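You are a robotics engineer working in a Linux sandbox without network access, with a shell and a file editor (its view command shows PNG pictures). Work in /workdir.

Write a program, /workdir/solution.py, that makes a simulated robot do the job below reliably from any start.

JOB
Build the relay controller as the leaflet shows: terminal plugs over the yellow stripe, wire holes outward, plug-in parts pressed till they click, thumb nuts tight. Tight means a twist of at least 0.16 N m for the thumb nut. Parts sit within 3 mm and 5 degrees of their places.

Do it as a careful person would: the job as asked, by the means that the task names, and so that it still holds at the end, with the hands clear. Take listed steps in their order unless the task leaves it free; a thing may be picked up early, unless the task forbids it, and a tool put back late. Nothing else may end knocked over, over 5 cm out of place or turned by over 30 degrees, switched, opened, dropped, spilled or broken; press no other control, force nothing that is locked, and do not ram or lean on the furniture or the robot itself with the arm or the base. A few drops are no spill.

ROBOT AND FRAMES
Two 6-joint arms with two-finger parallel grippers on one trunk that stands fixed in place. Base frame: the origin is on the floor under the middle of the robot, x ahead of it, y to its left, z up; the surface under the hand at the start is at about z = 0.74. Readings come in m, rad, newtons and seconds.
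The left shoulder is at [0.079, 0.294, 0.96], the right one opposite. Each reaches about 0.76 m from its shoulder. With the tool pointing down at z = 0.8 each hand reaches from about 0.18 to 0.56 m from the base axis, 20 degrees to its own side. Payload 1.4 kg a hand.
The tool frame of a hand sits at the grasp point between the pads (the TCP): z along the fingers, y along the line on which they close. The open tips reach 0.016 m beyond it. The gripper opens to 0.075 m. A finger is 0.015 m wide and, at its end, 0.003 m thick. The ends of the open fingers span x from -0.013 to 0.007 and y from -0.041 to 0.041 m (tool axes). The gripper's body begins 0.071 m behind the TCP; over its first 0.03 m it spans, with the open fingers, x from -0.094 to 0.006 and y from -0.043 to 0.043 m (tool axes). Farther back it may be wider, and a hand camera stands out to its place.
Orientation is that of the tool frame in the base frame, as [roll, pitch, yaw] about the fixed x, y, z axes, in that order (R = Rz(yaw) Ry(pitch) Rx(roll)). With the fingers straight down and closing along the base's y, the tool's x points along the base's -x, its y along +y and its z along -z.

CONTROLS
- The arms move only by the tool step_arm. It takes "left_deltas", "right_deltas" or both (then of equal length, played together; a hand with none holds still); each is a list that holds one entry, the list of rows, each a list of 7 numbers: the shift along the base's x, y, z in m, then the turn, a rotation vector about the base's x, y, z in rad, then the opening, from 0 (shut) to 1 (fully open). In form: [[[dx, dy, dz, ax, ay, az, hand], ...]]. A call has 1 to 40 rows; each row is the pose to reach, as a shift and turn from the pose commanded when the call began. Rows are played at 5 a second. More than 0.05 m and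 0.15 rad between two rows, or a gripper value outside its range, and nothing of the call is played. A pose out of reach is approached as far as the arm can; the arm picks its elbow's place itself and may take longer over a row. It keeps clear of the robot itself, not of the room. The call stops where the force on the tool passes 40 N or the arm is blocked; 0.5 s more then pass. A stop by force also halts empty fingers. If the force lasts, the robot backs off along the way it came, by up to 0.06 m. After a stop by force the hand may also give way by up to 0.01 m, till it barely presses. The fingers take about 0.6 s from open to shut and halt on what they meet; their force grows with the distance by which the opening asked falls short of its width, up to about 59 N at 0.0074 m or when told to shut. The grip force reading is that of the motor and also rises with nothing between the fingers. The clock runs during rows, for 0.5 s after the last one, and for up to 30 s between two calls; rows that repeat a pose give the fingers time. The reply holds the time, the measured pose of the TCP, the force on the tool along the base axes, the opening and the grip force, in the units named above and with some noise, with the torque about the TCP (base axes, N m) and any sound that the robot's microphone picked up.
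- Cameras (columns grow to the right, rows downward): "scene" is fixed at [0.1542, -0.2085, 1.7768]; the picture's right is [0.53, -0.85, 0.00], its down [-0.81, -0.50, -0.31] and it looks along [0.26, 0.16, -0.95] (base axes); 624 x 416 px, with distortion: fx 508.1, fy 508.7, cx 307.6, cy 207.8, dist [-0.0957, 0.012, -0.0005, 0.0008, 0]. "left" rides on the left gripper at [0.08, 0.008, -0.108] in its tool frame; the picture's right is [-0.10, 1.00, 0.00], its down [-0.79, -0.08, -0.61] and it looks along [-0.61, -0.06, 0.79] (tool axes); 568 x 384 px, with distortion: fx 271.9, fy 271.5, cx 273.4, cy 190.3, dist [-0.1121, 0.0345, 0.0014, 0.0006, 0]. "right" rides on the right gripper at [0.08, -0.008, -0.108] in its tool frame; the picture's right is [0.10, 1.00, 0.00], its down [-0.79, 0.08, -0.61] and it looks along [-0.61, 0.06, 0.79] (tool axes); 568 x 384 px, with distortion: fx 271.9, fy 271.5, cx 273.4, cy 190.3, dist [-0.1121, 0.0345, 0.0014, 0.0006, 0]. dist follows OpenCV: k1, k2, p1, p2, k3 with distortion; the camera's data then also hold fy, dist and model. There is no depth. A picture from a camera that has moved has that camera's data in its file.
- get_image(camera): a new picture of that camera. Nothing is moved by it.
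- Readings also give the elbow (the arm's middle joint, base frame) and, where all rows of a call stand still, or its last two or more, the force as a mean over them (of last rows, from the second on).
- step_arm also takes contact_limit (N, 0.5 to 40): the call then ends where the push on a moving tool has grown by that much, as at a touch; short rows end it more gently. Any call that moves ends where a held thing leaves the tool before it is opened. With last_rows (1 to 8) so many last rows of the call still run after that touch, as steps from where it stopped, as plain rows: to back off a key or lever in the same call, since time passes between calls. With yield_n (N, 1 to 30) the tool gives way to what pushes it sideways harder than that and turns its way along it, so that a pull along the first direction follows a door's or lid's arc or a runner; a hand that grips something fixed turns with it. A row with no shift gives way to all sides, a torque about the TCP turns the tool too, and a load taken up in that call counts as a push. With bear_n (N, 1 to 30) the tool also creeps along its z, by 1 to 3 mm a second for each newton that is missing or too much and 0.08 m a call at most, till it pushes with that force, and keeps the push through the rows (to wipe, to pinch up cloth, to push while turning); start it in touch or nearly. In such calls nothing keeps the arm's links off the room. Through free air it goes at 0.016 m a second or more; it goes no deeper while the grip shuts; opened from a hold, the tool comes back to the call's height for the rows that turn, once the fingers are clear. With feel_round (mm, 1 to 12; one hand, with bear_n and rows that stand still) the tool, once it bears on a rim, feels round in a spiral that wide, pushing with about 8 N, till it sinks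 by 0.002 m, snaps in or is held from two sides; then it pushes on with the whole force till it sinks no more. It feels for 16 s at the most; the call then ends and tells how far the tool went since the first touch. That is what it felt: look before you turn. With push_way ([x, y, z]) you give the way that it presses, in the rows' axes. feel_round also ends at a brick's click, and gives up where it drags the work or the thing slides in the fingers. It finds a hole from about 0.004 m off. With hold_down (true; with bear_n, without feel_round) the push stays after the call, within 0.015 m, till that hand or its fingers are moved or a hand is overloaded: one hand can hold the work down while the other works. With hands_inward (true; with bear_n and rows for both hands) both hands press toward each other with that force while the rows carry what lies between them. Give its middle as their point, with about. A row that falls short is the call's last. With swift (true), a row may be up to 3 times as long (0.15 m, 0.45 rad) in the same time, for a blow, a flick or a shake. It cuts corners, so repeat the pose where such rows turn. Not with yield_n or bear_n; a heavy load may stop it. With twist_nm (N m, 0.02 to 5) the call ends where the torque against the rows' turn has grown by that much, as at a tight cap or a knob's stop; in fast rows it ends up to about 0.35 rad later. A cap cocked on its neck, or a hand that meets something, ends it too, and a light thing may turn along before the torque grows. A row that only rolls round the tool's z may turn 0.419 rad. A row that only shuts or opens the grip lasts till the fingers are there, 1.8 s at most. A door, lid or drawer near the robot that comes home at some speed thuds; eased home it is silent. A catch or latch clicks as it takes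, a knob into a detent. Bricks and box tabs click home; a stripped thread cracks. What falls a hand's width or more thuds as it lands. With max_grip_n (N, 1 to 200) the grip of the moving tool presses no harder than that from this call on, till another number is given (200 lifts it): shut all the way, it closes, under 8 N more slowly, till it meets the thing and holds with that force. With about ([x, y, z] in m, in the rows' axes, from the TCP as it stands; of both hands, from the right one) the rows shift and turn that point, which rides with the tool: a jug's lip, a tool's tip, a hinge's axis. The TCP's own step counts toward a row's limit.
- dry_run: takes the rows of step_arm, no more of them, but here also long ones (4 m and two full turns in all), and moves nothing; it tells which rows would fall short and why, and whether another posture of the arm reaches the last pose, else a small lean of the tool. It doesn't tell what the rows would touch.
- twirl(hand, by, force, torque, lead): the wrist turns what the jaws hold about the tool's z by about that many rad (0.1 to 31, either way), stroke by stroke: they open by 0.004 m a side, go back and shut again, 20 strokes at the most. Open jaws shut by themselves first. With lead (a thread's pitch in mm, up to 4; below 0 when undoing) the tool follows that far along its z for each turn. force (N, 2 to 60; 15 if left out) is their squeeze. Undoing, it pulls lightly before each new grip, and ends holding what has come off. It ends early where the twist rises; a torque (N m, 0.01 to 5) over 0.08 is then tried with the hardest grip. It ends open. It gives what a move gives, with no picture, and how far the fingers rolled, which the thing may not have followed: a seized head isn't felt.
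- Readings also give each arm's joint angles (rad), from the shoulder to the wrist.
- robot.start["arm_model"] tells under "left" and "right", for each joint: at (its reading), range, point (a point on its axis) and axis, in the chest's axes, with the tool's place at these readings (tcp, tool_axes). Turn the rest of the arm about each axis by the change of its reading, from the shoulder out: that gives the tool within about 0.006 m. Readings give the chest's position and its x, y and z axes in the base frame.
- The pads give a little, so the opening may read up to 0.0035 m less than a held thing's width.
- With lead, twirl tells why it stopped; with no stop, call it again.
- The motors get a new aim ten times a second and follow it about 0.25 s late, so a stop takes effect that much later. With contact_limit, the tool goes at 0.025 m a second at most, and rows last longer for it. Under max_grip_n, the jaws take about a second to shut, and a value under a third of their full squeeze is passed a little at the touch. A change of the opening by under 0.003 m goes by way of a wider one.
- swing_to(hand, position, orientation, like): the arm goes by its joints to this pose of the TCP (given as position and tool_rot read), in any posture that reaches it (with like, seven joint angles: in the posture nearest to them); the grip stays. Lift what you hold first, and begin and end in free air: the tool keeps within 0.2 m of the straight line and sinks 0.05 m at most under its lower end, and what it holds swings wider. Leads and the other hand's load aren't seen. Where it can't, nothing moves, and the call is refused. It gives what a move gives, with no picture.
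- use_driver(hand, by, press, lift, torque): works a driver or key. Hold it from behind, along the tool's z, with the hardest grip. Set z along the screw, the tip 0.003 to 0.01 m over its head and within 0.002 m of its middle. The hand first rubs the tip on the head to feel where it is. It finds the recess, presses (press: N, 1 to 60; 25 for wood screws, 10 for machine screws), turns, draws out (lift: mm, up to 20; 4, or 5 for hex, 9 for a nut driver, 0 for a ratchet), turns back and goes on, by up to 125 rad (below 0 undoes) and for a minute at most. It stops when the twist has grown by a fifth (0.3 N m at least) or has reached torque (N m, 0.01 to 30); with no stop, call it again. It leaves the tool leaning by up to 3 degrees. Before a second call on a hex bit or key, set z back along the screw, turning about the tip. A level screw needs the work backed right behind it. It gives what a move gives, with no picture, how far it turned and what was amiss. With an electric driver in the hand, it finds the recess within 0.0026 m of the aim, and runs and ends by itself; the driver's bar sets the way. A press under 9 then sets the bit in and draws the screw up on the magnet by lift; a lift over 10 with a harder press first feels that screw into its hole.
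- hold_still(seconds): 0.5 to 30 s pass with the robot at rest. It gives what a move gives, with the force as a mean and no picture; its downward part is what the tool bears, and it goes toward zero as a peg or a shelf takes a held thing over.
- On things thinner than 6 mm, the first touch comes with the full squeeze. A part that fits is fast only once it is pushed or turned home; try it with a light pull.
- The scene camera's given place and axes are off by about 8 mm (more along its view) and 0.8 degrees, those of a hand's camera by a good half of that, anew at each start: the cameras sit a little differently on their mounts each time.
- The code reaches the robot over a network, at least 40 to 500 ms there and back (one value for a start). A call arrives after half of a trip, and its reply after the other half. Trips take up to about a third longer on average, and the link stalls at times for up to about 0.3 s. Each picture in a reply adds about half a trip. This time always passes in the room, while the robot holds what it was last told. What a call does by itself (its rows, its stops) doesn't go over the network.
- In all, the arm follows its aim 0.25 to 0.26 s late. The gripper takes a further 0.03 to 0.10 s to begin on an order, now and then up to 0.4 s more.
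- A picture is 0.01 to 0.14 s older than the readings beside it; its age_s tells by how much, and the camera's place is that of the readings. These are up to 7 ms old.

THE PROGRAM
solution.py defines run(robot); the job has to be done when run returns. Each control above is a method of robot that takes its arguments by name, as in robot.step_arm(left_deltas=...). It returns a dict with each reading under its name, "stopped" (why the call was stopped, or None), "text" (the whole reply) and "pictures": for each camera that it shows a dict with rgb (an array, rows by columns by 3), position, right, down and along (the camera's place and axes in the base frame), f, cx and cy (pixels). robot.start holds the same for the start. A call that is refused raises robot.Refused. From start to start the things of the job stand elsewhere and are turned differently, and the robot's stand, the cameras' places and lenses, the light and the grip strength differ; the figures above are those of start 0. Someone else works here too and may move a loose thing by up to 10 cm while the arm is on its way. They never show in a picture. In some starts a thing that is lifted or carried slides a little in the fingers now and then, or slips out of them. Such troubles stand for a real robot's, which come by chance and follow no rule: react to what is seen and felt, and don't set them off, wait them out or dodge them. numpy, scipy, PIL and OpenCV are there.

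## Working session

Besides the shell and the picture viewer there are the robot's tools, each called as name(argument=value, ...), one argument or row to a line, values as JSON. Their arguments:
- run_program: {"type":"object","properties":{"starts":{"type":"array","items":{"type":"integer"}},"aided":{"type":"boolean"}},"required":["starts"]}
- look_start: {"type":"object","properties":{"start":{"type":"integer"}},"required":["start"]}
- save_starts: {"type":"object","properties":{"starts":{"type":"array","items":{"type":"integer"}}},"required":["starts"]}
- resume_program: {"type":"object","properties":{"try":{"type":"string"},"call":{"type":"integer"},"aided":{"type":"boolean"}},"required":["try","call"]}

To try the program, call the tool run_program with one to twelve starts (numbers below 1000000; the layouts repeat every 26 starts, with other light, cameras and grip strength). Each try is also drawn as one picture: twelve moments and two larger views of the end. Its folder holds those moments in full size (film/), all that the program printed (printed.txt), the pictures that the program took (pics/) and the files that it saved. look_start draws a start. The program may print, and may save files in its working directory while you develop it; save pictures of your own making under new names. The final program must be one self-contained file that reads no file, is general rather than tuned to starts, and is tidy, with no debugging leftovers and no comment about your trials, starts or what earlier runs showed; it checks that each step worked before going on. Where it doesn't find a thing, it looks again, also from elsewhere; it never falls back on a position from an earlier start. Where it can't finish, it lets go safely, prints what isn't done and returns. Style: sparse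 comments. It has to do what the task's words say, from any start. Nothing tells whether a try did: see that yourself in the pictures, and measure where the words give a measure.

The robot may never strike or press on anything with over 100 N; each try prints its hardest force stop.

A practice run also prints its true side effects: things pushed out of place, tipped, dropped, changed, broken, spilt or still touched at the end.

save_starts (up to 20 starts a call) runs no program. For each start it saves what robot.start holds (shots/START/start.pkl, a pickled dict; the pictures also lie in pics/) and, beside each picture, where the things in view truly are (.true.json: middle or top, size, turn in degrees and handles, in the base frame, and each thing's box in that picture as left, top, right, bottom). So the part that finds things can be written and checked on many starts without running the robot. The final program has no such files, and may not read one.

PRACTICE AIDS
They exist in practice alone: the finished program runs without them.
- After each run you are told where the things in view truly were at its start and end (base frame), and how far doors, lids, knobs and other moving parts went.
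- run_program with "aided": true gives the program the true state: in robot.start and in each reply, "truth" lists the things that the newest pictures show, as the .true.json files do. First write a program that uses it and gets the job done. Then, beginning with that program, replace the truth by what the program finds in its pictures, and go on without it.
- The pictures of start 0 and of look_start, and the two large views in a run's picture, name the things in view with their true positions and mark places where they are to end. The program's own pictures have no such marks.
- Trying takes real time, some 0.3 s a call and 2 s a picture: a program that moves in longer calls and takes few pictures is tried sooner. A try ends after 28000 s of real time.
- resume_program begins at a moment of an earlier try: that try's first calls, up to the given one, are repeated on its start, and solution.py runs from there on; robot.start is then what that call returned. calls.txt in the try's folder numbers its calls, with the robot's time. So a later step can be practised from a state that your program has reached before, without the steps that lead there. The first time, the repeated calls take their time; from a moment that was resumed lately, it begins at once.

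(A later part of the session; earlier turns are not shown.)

```bash
cd /workdir && cat src/30_models.py src/50_find.py src/55_bench.py
```

```text
# ---------------------------------------------------------------- the kit
# All places are in the mat's frame: origin under the middle of the base plate, x away from the yellow stripe.
# A part's own frame has these axes once it is fitted, and its origin in the middle of its underside.

CORNERS = list(itertools.product((1, -1), (1, -1)))
TABLE_Z = -8 * MM
PLATE_Z = 5 * MM
STUD_TOP = 67 * MM
STUDS = [np.array([52.5 * a, 80 * b]) * MM for a, b in CORNERS]


def around(middle, half):
    return middle - half, middle + half


def level(z):
    return z, z


def fixture_solids():
    solids = [box((-93.7, 203.6), 388.6, (-8, 0), "mat", "pale", 0.3),
              box(73.1, 103.9, (0, 5), "pale", "mat", 0.5),
              box((-73.3, -63.8), 60.2, level(5), "amber"),
              box((187.7, 199.8), 55, level(0), "amber", weight=0.5)]
    for a, b in CORNERS:
        solids += [box(around(25 * a, 7.1), around(97 * b, 2.1), level(5), "dark", "pale"),
                   rod(52.5 * a, 80 * b, 2.35, (5, 67), "any", weight=0.3),
                   box((73.4 * a, 82.6 * a), (75 * b, 113.6 * b), (0, 4.5), "dark"),
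                   box((50 * a, 82.6 * a), (104.6 * b, 113.6 * b), (0, 4.5), "dark")]
    solids += [box((-69.8, 39.9), around(y, 3.95), (0, 7.8), "dark", "mat") for y in (195, 295, -195, -295)]
    return solids + [rod(x, y, 1.8, (0, 7), "any", weight=0) for x in (100, 165) for y in range(-300, -100, 50)]


FIXTURE = Shape(fixture_solids(), 6)
MAT_POINTS = np.array([(x, y, 0) for x in range(-85, 200, 15) for y in range(-375, 380, 15)
                       if x > 90 or abs(y) > 120]) * MM

# Room that is left to the things on the next table.
NEXT_TABLE = Shape([box((70, 620), (600, 640), (-8, 275), "any"), box((-150, 70), (630, 640), (-8, 100), "any")], 100)
LEAFLET = Shape([box((7, 307), 210, (-8, 0), "pale")], 100)
LEAFLET_SLOPE = 60 * DEG
LEAFLET_PRINT = Paint(Shape([
    box((24, 76), (-140, -62), level(0), "green"), box((35, 57), (68, 134), level(0), "green"),
    box((20, 80), (-46, -30), level(0), "pale"), box((20, 80), (-172, -156), level(0), "pale"),
    *(box((116, 131), around(y, 21), level(0), "green") for y in (-151, -50, 50, 151))], 100), 16)

BOARD_Z = PLATE_Z + 12 * MM
SEAT_Z = 4.6 * MM
RIM_Z = 11 * MM
COVER_Z = BOARD_Z + 39.6 * MM
SOCKETS = {"relay": [(38, 0), (38, 40), (38, -40)], "processor module": [(-4, 57)],
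           "green plug": [(-49.5, 28)], "orange plug": [(-49.5, -30)]}


def board_solids():
    def socket(name, length, width, colour, weight=1.0):
        return [box(around(x, length), around(y, width), (1.6, 10.9), colour, weight=weight) for x, y in SOCKETS[name]]

    return [box(62.5, 90, (0, 1.6), "green", weight=0), box(62.5, 90, level(1.6), "green"),
            *(rod(52.5 * a, 80 * b, 3.2, level(1.6), "any", "green") for a, b in CORNERS),
            *socket("relay", 16.4, 12.3, "dark"), *socket("processor module", 20.3, 15.3, "dark"),
            *socket("green plug", 9.6, 18.1, "green", 0.3), *socket("orange plug", 9.5, 14.3, "orange"),
            box(around(-6, 13), 19.1, (1.6, 27), "navy"), box(around(-6, 9), 16, level(27), "white", "navy"),
            rod(4, -52, 5, (1.6, 20), "any", weight=0.5), rod(-12, -68, 4, (1.6, 16), "any", weight=0.5)]


def cover_solids():
    return [box(62.5, 90, level(3), "any", weight=0.3), rod(0, 0, 10.9, (3, 20), "dark"),
            *(box((58.5 * a, 62.6 * a), 70, (2.6, 3.4), "dark") for a in (1, -1))]


def tube_solids(length, colour, bore):
    return [rod(0, 0, 6.4, (0, length), colour), *(rod(0, 0, 3, level(z), bore, colour) for z in (-0.01, length))]


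def plug_solids(poles, colour):
    places = 7.8 * (np.arange(poles) - (poles - 1) / 2)
    return [box(7.4, 4 * poles - 0.1, (0, 20.8), colour),
            *(box(level(-7.4), around(y, 2.4), (9.5, 16.3), "black", colour, 0.3) for y in places),
            *(rod(0, y, 2.4, level(20.8), "metal", colour, 0.3) for y in places)]


class Kind:
    """A sort of part. It is spotted by a patch of its colour and pinched at a point, across any axis with a span."""

    def __init__(self, name, solids, colour, count, pinch, spins=1, spans=None, reversible=False, patch=None):
        self.name, self.colour, self.count, self.spins, self.reversible = name, colour, count, spins, reversible
        self.large, self.round = spans is not None, spins > 2
        self.shape = self.shaded = Shape(solids, 5 if self.large else 2)
        self.paint = Paint(self.shape, 12 if self.large else np.median(self.shape.size) / MM / 4.5)
        self.pinch = np.array(pinch) * MM
        self.patch = self.shape.centre if patch is None else np.array(patch) * MM
        self.spans = np.array(spans) * MM if self.large else self.shape.size
        if colour == "nylon":
            self.shaded = Shape([dict(solids[0], colour="any"), *(dict(s, outside="any") for s in solids[1:])], 2)

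    def track(self, shot, T, reaches, doubt, others=()):
        """Fits and rates the pose of such a part under the hand, in whose shade nylon shows no colour to go by."""
        T, share = fit_pose([shot], self.shaded, T, reaches, doubt, others)
        return T, share * (self.paint.rating([shot], T, others) if self.shaded is self.shape else 0.8)


SHORT_SPACER = Kind("short spacer", tube_solids(12, "nylon", "dark"), "nylon", 4, (0, 0, 9), 24, reversible=True)
LONG_SPACER = Kind("long spacer", tube_solids(38, "dark", "dark"), "dark", 4, (0, 0, 25), 24, reversible=True)
RELAY = Kind("relay", [box(13.9, 9.9, (0, 30), "amber"), box(14.05, 10.05, (2, 8.4), "dark", weight=0.5),
                       box(10, 8.2, level(30), "pale", "amber")], "amber", 3, (0, 0, 21), 2)
ORANGE_PLUG = Kind("orange plug", plug_solids(3, "orange"), "orange", 1, (0, 0, 17))
GREEN_PLUG = Kind("green plug", plug_solids(4, "green"), "green", 1, (0, 0, 17))
MODULE = Kind("processor module", [box(17.9, 12.9, (0, 18.4), "navy"),
                                   box((-16, 4.9), 10.5, level(18.9), "metal", "navy")], "navy", 1, (0, 0, 16))
NUT = Kind("thumb nut", [rod(0, 0, 11.8, (4, 14), "red"), rod(0, 0, 6, (0, 4), "amber", weight=0.5),
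                         rod(0, 0, 2.7, level(14), "red", "red")], "red", 4, (0, 0, 9.5), 24, patch=(0, 0, 9))
BOARD = Kind("board", board_solids(), "orange", 1, (-6, 0, 15), spans=(26, 38, 0), patch=(-49.5, -30, 6))
COVER = Kind("cover", cover_solids(), "dark", 1, (0, 0, 12), 2, spans=(22, 22, 0))
ORDER = (SHORT_SPACER, BOARD, RELAY, ORANGE_PLUG, GREEN_PLUG, MODULE, LONG_SPACER, COVER, NUT)
STACK_Z = {SHORT_SPACER: PLATE_Z, BOARD: BOARD_Z, LONG_SPACER: BOARD_Z + 1.6 * MM,
           COVER: COVER_Z, NUT: COVER_Z + 3 * MM}
SMALL_KINDS = (RELAY, MODULE, GREEN_PLUG, ORANGE_PLUG, NUT, LONG_SPACER, SHORT_SPACER)


# ---------------------------------------------------------------- the gripper

# The outline that the hand's camera sees of a finger, in mm in the tool frame, y counted from its pad.
FINGER_OUTLINE = np.array([[7.3, 21.34, -46.35], [7.29, 7.34, -12.91], [7.06, 2.53, 14.69], [6.39, 0.05, 14.67],
                           [-4.11, 0.14, 15.15], [-16.57, 0.11, 1.28], [-48.42, 2.29, -33.78]]) * MM
FINGER_HULLS = [np.array(hull) * MM for hull in (
    [[7, 0, 15], [7, 2.5, 15], [-4, 0, 15], [-4, 2.5, 15],
     [7.3, 0, -13], [7.3, 7.4, -13], [-29, 0, -13], [-29, 7.4, -13]],
    [[7.3, 0, -13], [7.3, 7.4, -13], [-29, 0, -13], [-29, 7.4, -13], [7.3, 24, -52], [7.3, 24, -71], [7.3, 1, -71],
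     [-65, 2, -52], [-65, 24, -52], [-80, 2, -71], [-80, 24, -71]])]
PALM_HULL = np.array(list(itertools.product((-94, 7), (-58, 58), (-63, -100)))) * MM
FULL_OPENING = 0.075
PINCH = np.array([0, 0, 9]) * MM


def finger_probes():
    points = []
    for z in (15, 11, 6, 0, -7, -15, -24, -34, -46, -58):
        back, thickness = np.interp(z, (-58, 1, 15), (-72, -17, -5)), np.interp(z, (-50, -13, 15), (23, 7.4, 3))
        points += itertools.product(np.linspace(back, 7, 2 + int((7 - back) / 8)), (0, thickness), (z,))
    return np.array(points) * MM


FINGER_PROBES = finger_probes()
BODY_PROBES = np.vstack([
    list(itertools.product(np.linspace(-94, 7, 9), np.linspace(-48, 48, 9), (-68,))),
    list(itertools.product((-96, -45, 0), (-45, 0, 45), (-100, -135, -170))),
    apply(shift(80, 0, -108) @ turn(1, -38 * DEG),
          list(itertools.product((-24, 0, 24), (-30, -15, 0, 15, 30), (5, -12, -30))))]) * MM


def gripper_probes(width):
    finger = FINGER_PROBES + EY * width / 2
    return np.vstack([finger, finger * [1, -1, 1], BODY_PROBES])


class Fingers:
    """The outline of both fingers at one opening, for matching like a Shape."""

    def __init__(self, width):
        self.weight = np.ones(1)
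        self.colour, self.outside = (np.array([COLOUR_NAMES.index(c)]) for c in ("dark", "any"))
        rows = []
        for a, b, n in zip(FINGER_OUTLINE, FINGER_OUTLINE[1:], (16, 12, 2, 2, 4, 24)):
            along = unit(b - a)
            for t, side in itertools.product((np.arange(n) + 0.5) / n, (1, -1)):
                point = a + t * (b - a) + EY * width / 2
                rows.append(np.array([point, along, np.cross(along, EX - EZ)]) * [1, side, 1])
        self.rows = np.array(rows)

    def edges(self, eye):
        n = len(self.rows)
        return np.zeros(n, int), *self.rows.transpose(1, 0, 2), np.ones(n, bool)


def gripper_mask(shot, mount, width):
    hulls = [(hull + EY * width / 2) * [1, side, 1] for hull in FINGER_HULLS for side in (1, -1)] + [PALM_HULL]
    return cv2.dilate(np.uint8(shot_at(shot, mount).without(hulls).blocked), np.ones((5, 5), np.uint8)) > 0


# ---------------------------------------------------------------- obstacles

class Terrain:
    """The height of whatever stands on the table, on a grid."""

    CELL = 0.002
    ORIGIN = np.array([-0.2, -0.64])
    CELLS = np.array([420, 640])

    def __init__(self, things, ground=None):
        self.heights = np.full(self.CELLS, TABLE_Z, np.float32) if ground is None else ground.heights.copy()
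        self.grown = {0: self.heights}
        for shape, T in things:
            self.stamp(shape, T)

    def cells(self, points):
        index = np.clip(np.rint((points[..., :2] - self.ORIGIN) / self.CELL).astype(int), 0, self.CELLS - 1)
        return index[..., 0], index[..., 1]

    def stamp(self, shape, T):
        rows, columns = self.cells(apply(T, shape.corners))
        index = np.mgrid[rows.min():rows.max() + 1, columns.min():columns.max() + 1].reshape(2, -1).T
        eye = apply(T, shape.centre) + 100 * EZ
        for some in np.array_split(index, 1 + len(index) // 4000):
            rays = np.c_[some * self.CELL + self.ORIGIN, np.zeros(len(some))] - eye
            top = eye[2] * (1 - shape.entry(apply(inv(T), eye), rays @ T[:3, :3], 1e-5, ...).min(1))
            self.heights[tuple(some.T)] = np.maximum(self.heights[tuple(some.T)], top)

    def height(self, points, margin=0.0):
        n = round(margin / self.CELL)
        if n not in self.grown:
            self.grown[n] = cv2.dilate(self.heights, np.uint8(np.hypot(*np.mgrid[-n:n + 1, -n:n + 1]) < n + 0.5))
        return self.grown[n][self.cells(points)]

    def clearance(self, poses, probes, margin):
        """How far the probes of each pose stay above everything within the margin of them."""
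        world = probes @ np.swapaxes(poses[..., :3, :3], -1, -2) + poses[..., None, :3, 3]
        return (world[..., 2] - self.height(world, margin)).min(-1)


# ---------------------------------------------------------------- finding parts

YAWS = turn(2, np.arange(24) * 15 * DEG)
# Upright, upside down, and on each of the four sides.
STANCES = np.array([turn(0, 0), turn(1, np.pi), *turn(1, [np.pi / 2, -np.pi / 2]), *turn(0, [np.pi / 2, -np.pi / 2])])
HALF_TURNS = np.array([np.eye(4), turn(0, np.pi), turn(1, np.pi), turn(2, np.pi)])
JITTER = np.random.default_rng(0).normal(size=(90, 6)) * (np.arange(90) > 0)[:, None]
LOOSE = spread(0.004, 0.15)
FLAT = spread((0.004, 0.004, 1e-5), (1e-4, 1e-4, 0.15))


class Part:
    def __init__(self, kind, T):
        self.kind, self.T, self.fitted = kind, T, False

    @property
    def centre(self):
        return apply(self.T, self.kind.shape.centre)


def about_centre(kind, T, turns):
    centre = pose(p=kind.patch)
    return T @ centre @ turns @ inv(centre)


def tidied(kind, T):
    """The same placement of a round part, with its y axis level and, if both ends are alike, its top up."""
    if kind.reversible and T[2, 2] < 0:
        T = about_centre(kind, T, HALF_TURNS[1])
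    return T @ turn(2, np.arctan2(T[2, 1], T[2, 0])) if kind.round else T


def squared(kind, T):
    """The nearest pose with one of the part's axes plumb, and how far it leans from that."""
    T = tidied(kind, T)
    k = np.argmax(abs(T[2, :3]))
    axis = np.cross(T[:3, k] * np.sign(T[2, k]), EZ)
    lean = np.arcsin(min(norm(axis), 1))
    return about_centre(kind, T, pose(rotation(T[:3, :3].T @ unit(axis) * lean))), lean


def sunk(kind, T, ground):
    centre = apply(T, kind.shape.centre)
    return centre[2] < ground.height(centre) + 0.002 and not kind.large


def nearest_shots(shots, point, others, count):
    seeing = [shot for shot in shots if shot.sees(point[None], others)[0]]
    return sorted(seeing, key=lambda shot: norm(shot.eye - point))[:count]


def neighbours(things, place):
    return [(shape, T) for shape, T in things
            if shape is not LEAFLET and norm(apply(T, shape.centre) - place) < 0.035 + norm(shape.size) / 2]


def unexplained(kind, shots, known):
    """The pictures without the known things that could be taken for this kind of part."""
    alike = [COLOUR_NAMES.index(c) for c in (("white", "any") if kind is SHORT_SPACER else (kind.colour,))]
    hulls = [apply(T, shape.hull(i, 0.001)) for shape, T in known
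             for i in ([0] if shape.size.max() < 0.05 else np.flatnonzero(np.isin(shape.colour, alike)))
             if kind is not SHORT_SPACER or shape.half[i].max() < 0.04]
    return [shot.without(hulls) for shot in shots]


def painted(paint, shots, poses):
    right, seen = paint.score(shots, poses)
    return right - 0.4 * seen


def climb(paint, shots, T, about, scales):
    """Moves a pose at random, by ever less, to where its colours fit the pictures best."""
    for shrink in (1, 0.7, 0.4):
        steps = JITTER * scales * shrink
        moves = np.tile(np.eye(4), (len(steps), 1, 1))
        moves[:, :3, :3] = Rotation.from_rotvec(steps[:, 3:]).as_matrix()
        centre = apply(T, about)
        moves[:, :3, 3] = centre + steps[:, :3] - moves[:, :3, :3] @ centre
        T = moves[painted(paint, shots, moves @ T).argmax()] @ T
    return T


def refine(kind, shots, T, ground, others, reaches=(5, 3, 2)):
    """Fits a part's pose, stands it on what is under it if it nearly does, and rates the result."""
    T, share = fit_pose(shots, kind.shape, T, reaches, LOOSE, others)
    flat, lean = squared(kind, T)
    gap = apply(flat, kind.shape.corners)[:, 2].min() - ground.height(apply(flat, kind.shape.centre))
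    if not kind.large and lean < 8 * DEG and abs(gap) < 0.004:
        flat, flat_share = fit_pose(shots, kind.shape, raised(flat, -gap), (3, 2), FLAT, others)
        if flat_share > 0.8 * share:
            T, share = flat, max(share, flat_share)
    return tidied(kind, T), share * kind.paint.rating(shots, T, others)


def identify(kind, shots, place, ground, others, hints=()):
    """The pose of such a part near this place that explains the pictures best, and its rating."""
    leaflets = [thing for thing in others if thing[0] is LEAFLET]
    shots = unexplained(kind, nearest_shots(shots, place, leaflets, 5), others)
    if not shots:
        return pose(p=place), 0.0
    others = neighbours(others, place)
    sectors = np.array_split(turn(2, np.arange(-21, 360 / kind.spins - 21, 3) * DEG), 4) if kind.large else [YAWS]
    stances = STANCES[[0] if kind.large else [0, 2] if kind.reversible else [0, 1, 2] if kind.round else range(6)]
    scales = np.r_[0.003, 0.003, (0.003, 0.03, 0.03, 0.04) if kind.large else (0.0015, 0.08, 0.08, 0.15)]

    def best_of(poses, count):
        poses = np.array(poses)
        return list(poses[np.argsort(-painted(kind.paint, shots, poses))[:count]])

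    seeds = []
    for stance, yaws in itertools.product(stances, sectors):
        poses = yaws @ stance @ pose(p=-kind.patch)
        z = ground.height(place) + 0.004 * kind.large - apply(poses[0], kind.shape.corners)[:, 2].min()
        seeds.append(climb(kind.paint, shots, best_of(shift(*place[:2], z) @ poses, 1)[0], kind.patch, scales))
    if not kind.large:
        seeds = best_of(seeds, 3)
        turned = [about_centre(kind, T, pose(rotation(T[2, :3] * np.pi / 2))) for T in seeds]
        seeds = best_of(seeds + [climb(kind.paint, shots, T, kind.patch, scales) for T in turned], 4)
    fits = []
    for T in [*seeds, *hints]:
        T = fit_pose(shots, kind.shape, T, (9, 6) if kind.large else (5,), LOOSE, others)[0]
        if not kind.large:
            T = max(about_centre(kind, T, HALF_TURNS), key=lambda twin: kind.paint.rating(shots, twin, others))
        fits.append(refine(kind, shots, T, ground, others, (4, 2, 2)))
    return max(fits, key=lambda fit: fit[1])


def certainty(kind, shots, T, others):
    """How much better this pose fits than the part turned round or over."""
    twins = HALF_TURNS[1:1 if kind.reversible or kind.large else 3 if kind.spins > 1 else 4]
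    rivals = [kind.paint.rating(shots, twin, others) for twin in about_centre(kind, T, twins)]
    return kind.paint.rating(shots, T, others) - max(rivals, default=0)


def find_leaflet(shots):
    x, y, yaw = (a.ravel() for a in np.mgrid[0.22:0.4:0.012, -0.16:0.2:0.018, -0.36:0.37:0.06])
    poses = turn(2, yaw) @ turn(1, -LEAFLET_SLOPE)
    poses[:, :3, 3] = np.c_[x, y, np.full(len(x), TABLE_Z)]
    shots = nearest_shots(shots, np.array([0.32, 0.0, 0.04]), (), 5)
    scores = np.concatenate([painted(LEAFLET_PRINT, shots, some) for some in np.array_split(poses, 8)])
    return climb(LEAFLET_PRINT, shots, poses[scores.argmax()], np.zeros(3), np.array([0.005, 0.008, 0, 0, 0, 0.03]))


class Evidence:
    """How the pictures colour each spot just above the ground."""

    CELL = 0.004

    def __init__(self, shots, low, high, ground, leaflet):
        grid = np.mgrid[low[0]:high[0]:self.CELL, low[1]:high[1]:self.CELL, :1][..., 0].transpose(1, 2, 0)
        grid[..., 2] = ndimage.grey_opening(ground.height(grid), 3) + 0.01
        self.grid, self.shots, self.views = grid, shots, []
        clear = (apply(inv(leaflet), grid)[..., 2] > 0) | (abs(apply(inv(leaflet), grid)[..., 1]) > 0.215)
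        for shot in shots:
            uv = shot.project(grid)
            weight = shot.sees(grid, [(LEAFLET, leaflet)], uv) * clear / np.maximum(norm(grid - shot.eye), 0.25)
            self.views.append((np.int16(np.rint(uv)), np.float32(weight)))

    def places(self, kind, known):
        """Spots that show the kind's colour, best first."""
        found, total = 0, 2
        for shot, (uv, weight) in zip(unexplained(kind, self.shots, known), self.views):
            weight = weight * shot.shows(uv)
            found, total = found + weight * shot.like(kind.colour, uv), total + weight
        span = min(np.median(kind.shape.size), 0.026)
        found = ndimage.gaussian_filter(found / total, 0.25 * span / self.CELL)
        found -= 0.8 * backdrop(found, 17)
        peaks = (found == ndimage.maximum_filter(found, 2 * round(0.7 * span / self.CELL) + 1)) & (found > 0.1)
        return self.grid[peaks][np.argsort(-found[peaks])]


# ---------------------------------------------------------------- keeping track of the table

TABLE_AREA = np.array([(x, y, 0.005) for x in np.arange(-0.13, 0.38, 0.035) for y in np.arange(-0.51, 0.52, 0.035)
                       if x < 0.3 or abs(y) > 0.15])


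class Outlooks:
    """The postures from which an arm can look over the table."""

    def __init__(self, arm, terrain):
        bearing, out, z, roll, tilt = (a.ravel() for a in np.meshgrid(
            np.arange(-70, 41, 11) * DEG * SIDE[arm.hand], np.arange(0.24, 0.62, 0.05), (0.083, 0.12, 0.2),
            np.arange(-105, 106, 30) * DEG, np.array([-20, 0, 25]) * DEG))
        T = tool_pose(np.zeros(3), bearing + roll, tilt)
        T[:, :2, 3] = np.c_[out * np.cos(bearing), out * np.sin(bearing)] + shoulder(arm.hand)[:2]
        T = inv(arm.calibration.site) @ T
        T[:, 2, 3] = z
        T = T[arm.strain(T) < 1.2]
        self.tools = T[terrain.clearance(T, gripper_probes(FULL_OPENING)[::7], 0.03) > 0.03]
        self.cameras = self.tools @ arm.camera.mount
        self.frame = Shot(arm.robot.start["pictures"][arm.hand])
        self.frame.blocked = ndimage.maximum_filter(gripper_mask(self.frame, arm.camera.mount, FULL_OPENING), 31)

    def quality(self, points):
        out = np.zeros((len(self.tools), len(points)), np.float32)
        for k, point in enumerate(points):
            ray = point - self.cameras[:, :3, 3]
            uv = self.frame.pixels(np.einsum("ni,nij->nj", ray, self.cameras[:, :3, :3]))
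            out[:, k] = (self.frame.shows(uv, 18 if len(points) > 1 else 45)
                         * np.interp(norm(ray), (0.15, 0.33, 0.65), (1, 0.7, 0))
                         * np.interp(-unit(ray)[:, 2], (0.4, 0.65, 0.85, 1), (0, 1, 1, 0.7)))
        return out

    def unhidden(self, point, terrain):
        line = point + np.arange(0.015, 0.13, 0.006)[:, None, None] * unit(self.cameras[:, :3, 3] - point)
        return (line[..., 2] > terrain.height(line)).all(0)


class Bench:
    """What is known of the things on the table, and the looking that keeps it up to date."""

    def __init__(self, robot):
        site = find_site(robot.start["pictures"])
        self.arms = [Arm(robot, hand, site) for hand in HANDS]
        self.parts, self.terrains = [], {}
        self.turned, self.twists = np.zeros((2, len(STUDS)))
        self.busy = self.grip = self.lost = self.trouble = None
        self.whim, self.phantoms = np.random.default_rng(0), []
        self.fixture = (FIXTURE, np.eye(4))
        self.floor = Terrain([self.fixture, (NEXT_TABLE, np.eye(4))])
        self.leaflets = [(LEAFLET, shift(0.25, y, TABLE_Z) @ turn(1, -LEAFLET_SLOPE)) for y in (-0.07, 0.08)]
        self.fixed = Terrain(self.leaflets, self.floor)
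        for arm in self.arms:
            arm.camera.locate(robot.start["pictures"][arm.hand], arm.q, arm.width, [self.fixture], [])
            arm.travel(arm.rest, self.fixed)
        self.outlooks = [Outlooks(arm, self.fixed) for arm in self.arms]

    def things(self, but=None):
        return [(part.kind.shape, part.T) for part in self.parts if part is not but]

    def fitted(self, kind):
        return [part for part in self.parts if part.kind is kind and part.fitted]

    def loose(self, kind):
        return [part for part in self.parts if part.kind is kind and not part.fitted]

    def missing(self, kind):
        return kind.count - sum(part.kind is kind for part in self.parts)

    def terrain(self, but=None):
        key = b"".join(T.tobytes() for _, T in self.things(but))
        if key not in self.terrains:
            self.terrains = dict(list(self.terrains.items())[-1:] + [(key, Terrain(self.things(but), self.fixed))])
        return self.terrains[key]

    def ground(self, kind):
        """What a loose part of this kind may lie on."""
        ground = Terrain([(p.kind.shape, p.T) for p in self.parts if p.kind.large and not kind.large], self.floor)
        ground.heights[:] = ndimage.grey_opening(ground.heights, 3)
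        return ground

    def note(self, mishap):
        trace('MISHAP', mishap)
        self.trouble = str(mishap)
        for arm in self.arms:
            arm.adrift = True

    def park(self):
        if self.busy:
            self.busy.travel(self.busy.rest, self.terrain())
        self.busy = None

    def go(self, arm, q, opening=None):
        if arm is not self.busy:
            self.park()
            arm.adrift = True
        self.busy = arm
        arm.travel(q, self.terrain(), opening)

    def look(self, arm, held=()):
        """Takes a picture, and from it the tool's true pose."""
        scenery = [self.fixture] + [(BOARD.shape, part.T) for part in self.fitted(BOARD)]
        others = [thing for thing in self.things() if thing[1] is not scenery[-1][1]]
        shot = arm.camera.locate(arm.picture(), arm.q, arm.width, scenery, [*others, *held], arm.trim)
        arm.tool = shot.tool
        return shot

    def survey(self, points, count, earlier=(), part=None):
        """Pictures of these points from several sides; of all at once if they belong to one part."""
        quality = np.vstack([outlooks.quality(points) for outlooks in self.outlooks])
        eyes = np.vstack([outlooks.cameras[:, :3, 3] for outlooks in self.outlooks])
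        options = [(arm, T) for arm, outlooks in zip(self.arms, self.outlooks) for T in outlooks.tools]
        side = np.array([SIDE[arm.hand] for arm, _ in options])
        appeal = self.whim.uniform(0.85, 1, len(options))
        if part:
            quality = quality.mean(1, keepdims=True) ** 2
            unhidden = [outlooks.unhidden(points[0], self.terrain(part)) for outlooks in self.outlooks]
            appeal *= 0.1 + np.concatenate(unhidden)
            appeal *= 1 + 0.3 * side * (SIDE[self.busy.hand] if self.busy else 0)
        for shot in earlier:
            appeal *= np.minimum(norm(eyes - shot.eye) / 0.2, 1)
        need, chosen = np.ones(quality.shape[1]), []
        while len(chosen) < count and appeal.any():
            k = (quality @ need * appeal).argmax()
            appeal[k] = 0
            if self.terrain().clearance(options[k][1], gripper_probes(FULL_OPENING), 0.02) > 0.02:
                chosen.append(options[k])
                need *= 1 - 0.75 * quality[k]
                appeal *= np.minimum(norm(eyes - eyes[k]) / (0.2 if part else 0.08), 1)
        shots = []
        for arm in sorted(self.arms, key=lambda arm: arm is not self.busy):
            postures = [arm.calibration.joints(T) for owner, T in chosen if owner is arm]
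            while postures:
                try:
                    self.go(arm, postures.pop(np.argmin(norm(np.array(postures) - arm.q))), FULL_OPENING)
                    shots.append(self.look(arm))
                except Mishap as mishap:
                    self.note(mishap)
        return shots

    def search(self, kinds, shots, points, hints=(), least=0.17):
        """Adds the missing parts of these kinds that the pictures show among these points or near these poses."""
        if not shots:
            raise Mishap("the hands can't get to where they could look")
        low, high = points.min(0) - 0.02, points.max(0) + 0.02
        evidence = Evidence(shots, low, high, self.ground(kinds[0]), self.leaflets[0][1])
        for kind in filter(self.missing, kinds):
            known, ground, missing = [self.fixture, *self.things()], self.ground(kind), self.missing(kind)
            fits = [refine(kind, shots, T, ground, neighbours(known, T[:3, 3])) for T in hints]
            fits = [(T, rating) for T, rating in fits if rating > 0.3]
            for place in evidence.places(kind, known)[:missing + 14]:
                if sum(rating > 0.5 for _, rating in fits) < missing:
                    T, rating = identify(kind, shots, place, ground, known + self.leaflets)
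                    rating *= 0.4 if sunk(kind, T, ground) else 1
                    fits += [(T, rating)] if rating > least else []
                    known += [(kind.shape, T)] if rating > 0.4 else []
            fits.sort(key=lambda fit: -fit[1] * 0.5 ** sum(norm(fit[0][:3, 3] - at) < 0.02 for at in self.phantoms))
            for part in (Part(kind, T) for T, _ in fits):
                if self.missing(kind) and all(norm(part.centre - other.centre) > 0.011 for other in self.parts):
                    self.parts.append(part)

    def take_stock(self):
        shots = self.survey(TABLE_AREA, 16)
        self.leaflets = [(LEAFLET, find_leaflet(shots))]
        self.fixed, self.terrains = Terrain(self.leaflets, self.floor), {}
        self.outlooks = [Outlooks(arm, self.fixed) for arm in self.arms]
        self.search((BOARD, COVER, *SMALL_KINDS), shots, TABLE_AREA)
        if any(map(self.missing, ORDER)):
            self.search((BOARD, COVER, *SMALL_KINDS), self.survey(TABLE_AREA, 16), TABLE_AREA)

    def inspect(self, part):
        """Looks closely at a part to bring its pose up to date; False if it is gone."""
        kind, shots, rating = part.kind, [], 0
        others = [self.fixture, *self.leaflets, *self.things(part)]
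        for count in (2, 1, 1):
            place = apply(part.T, kind.patch)
            corners = apply(part.T, kind.shape.corners[:8 * kind.large:2])
            shots += self.survey(np.vstack([place, corners]), count, shots, part)
            if len(shots) < 2:
                continue
            T, rating = identify(kind, shots, place, self.ground(kind), others, [part.T])
            trace("inspect", kind.name, len(shots), rating, certainty(kind, shots, T, others), T)
            if rating > 0.2:
                part.T = T
            if rating < 0.08 or (rating > 0.45 and certainty(kind, shots, T, others) > 0.12):
                break
        if rating <= 0.2:
            self.forget(part)
        return rating > 0.2

    def forget(self, part):
        """Gives a part up as lost, or as something else that was taken for it."""
        self.parts.remove(part)
        self.lost = part.centre
        self.phantoms.append(part.T[:3, 3])
```

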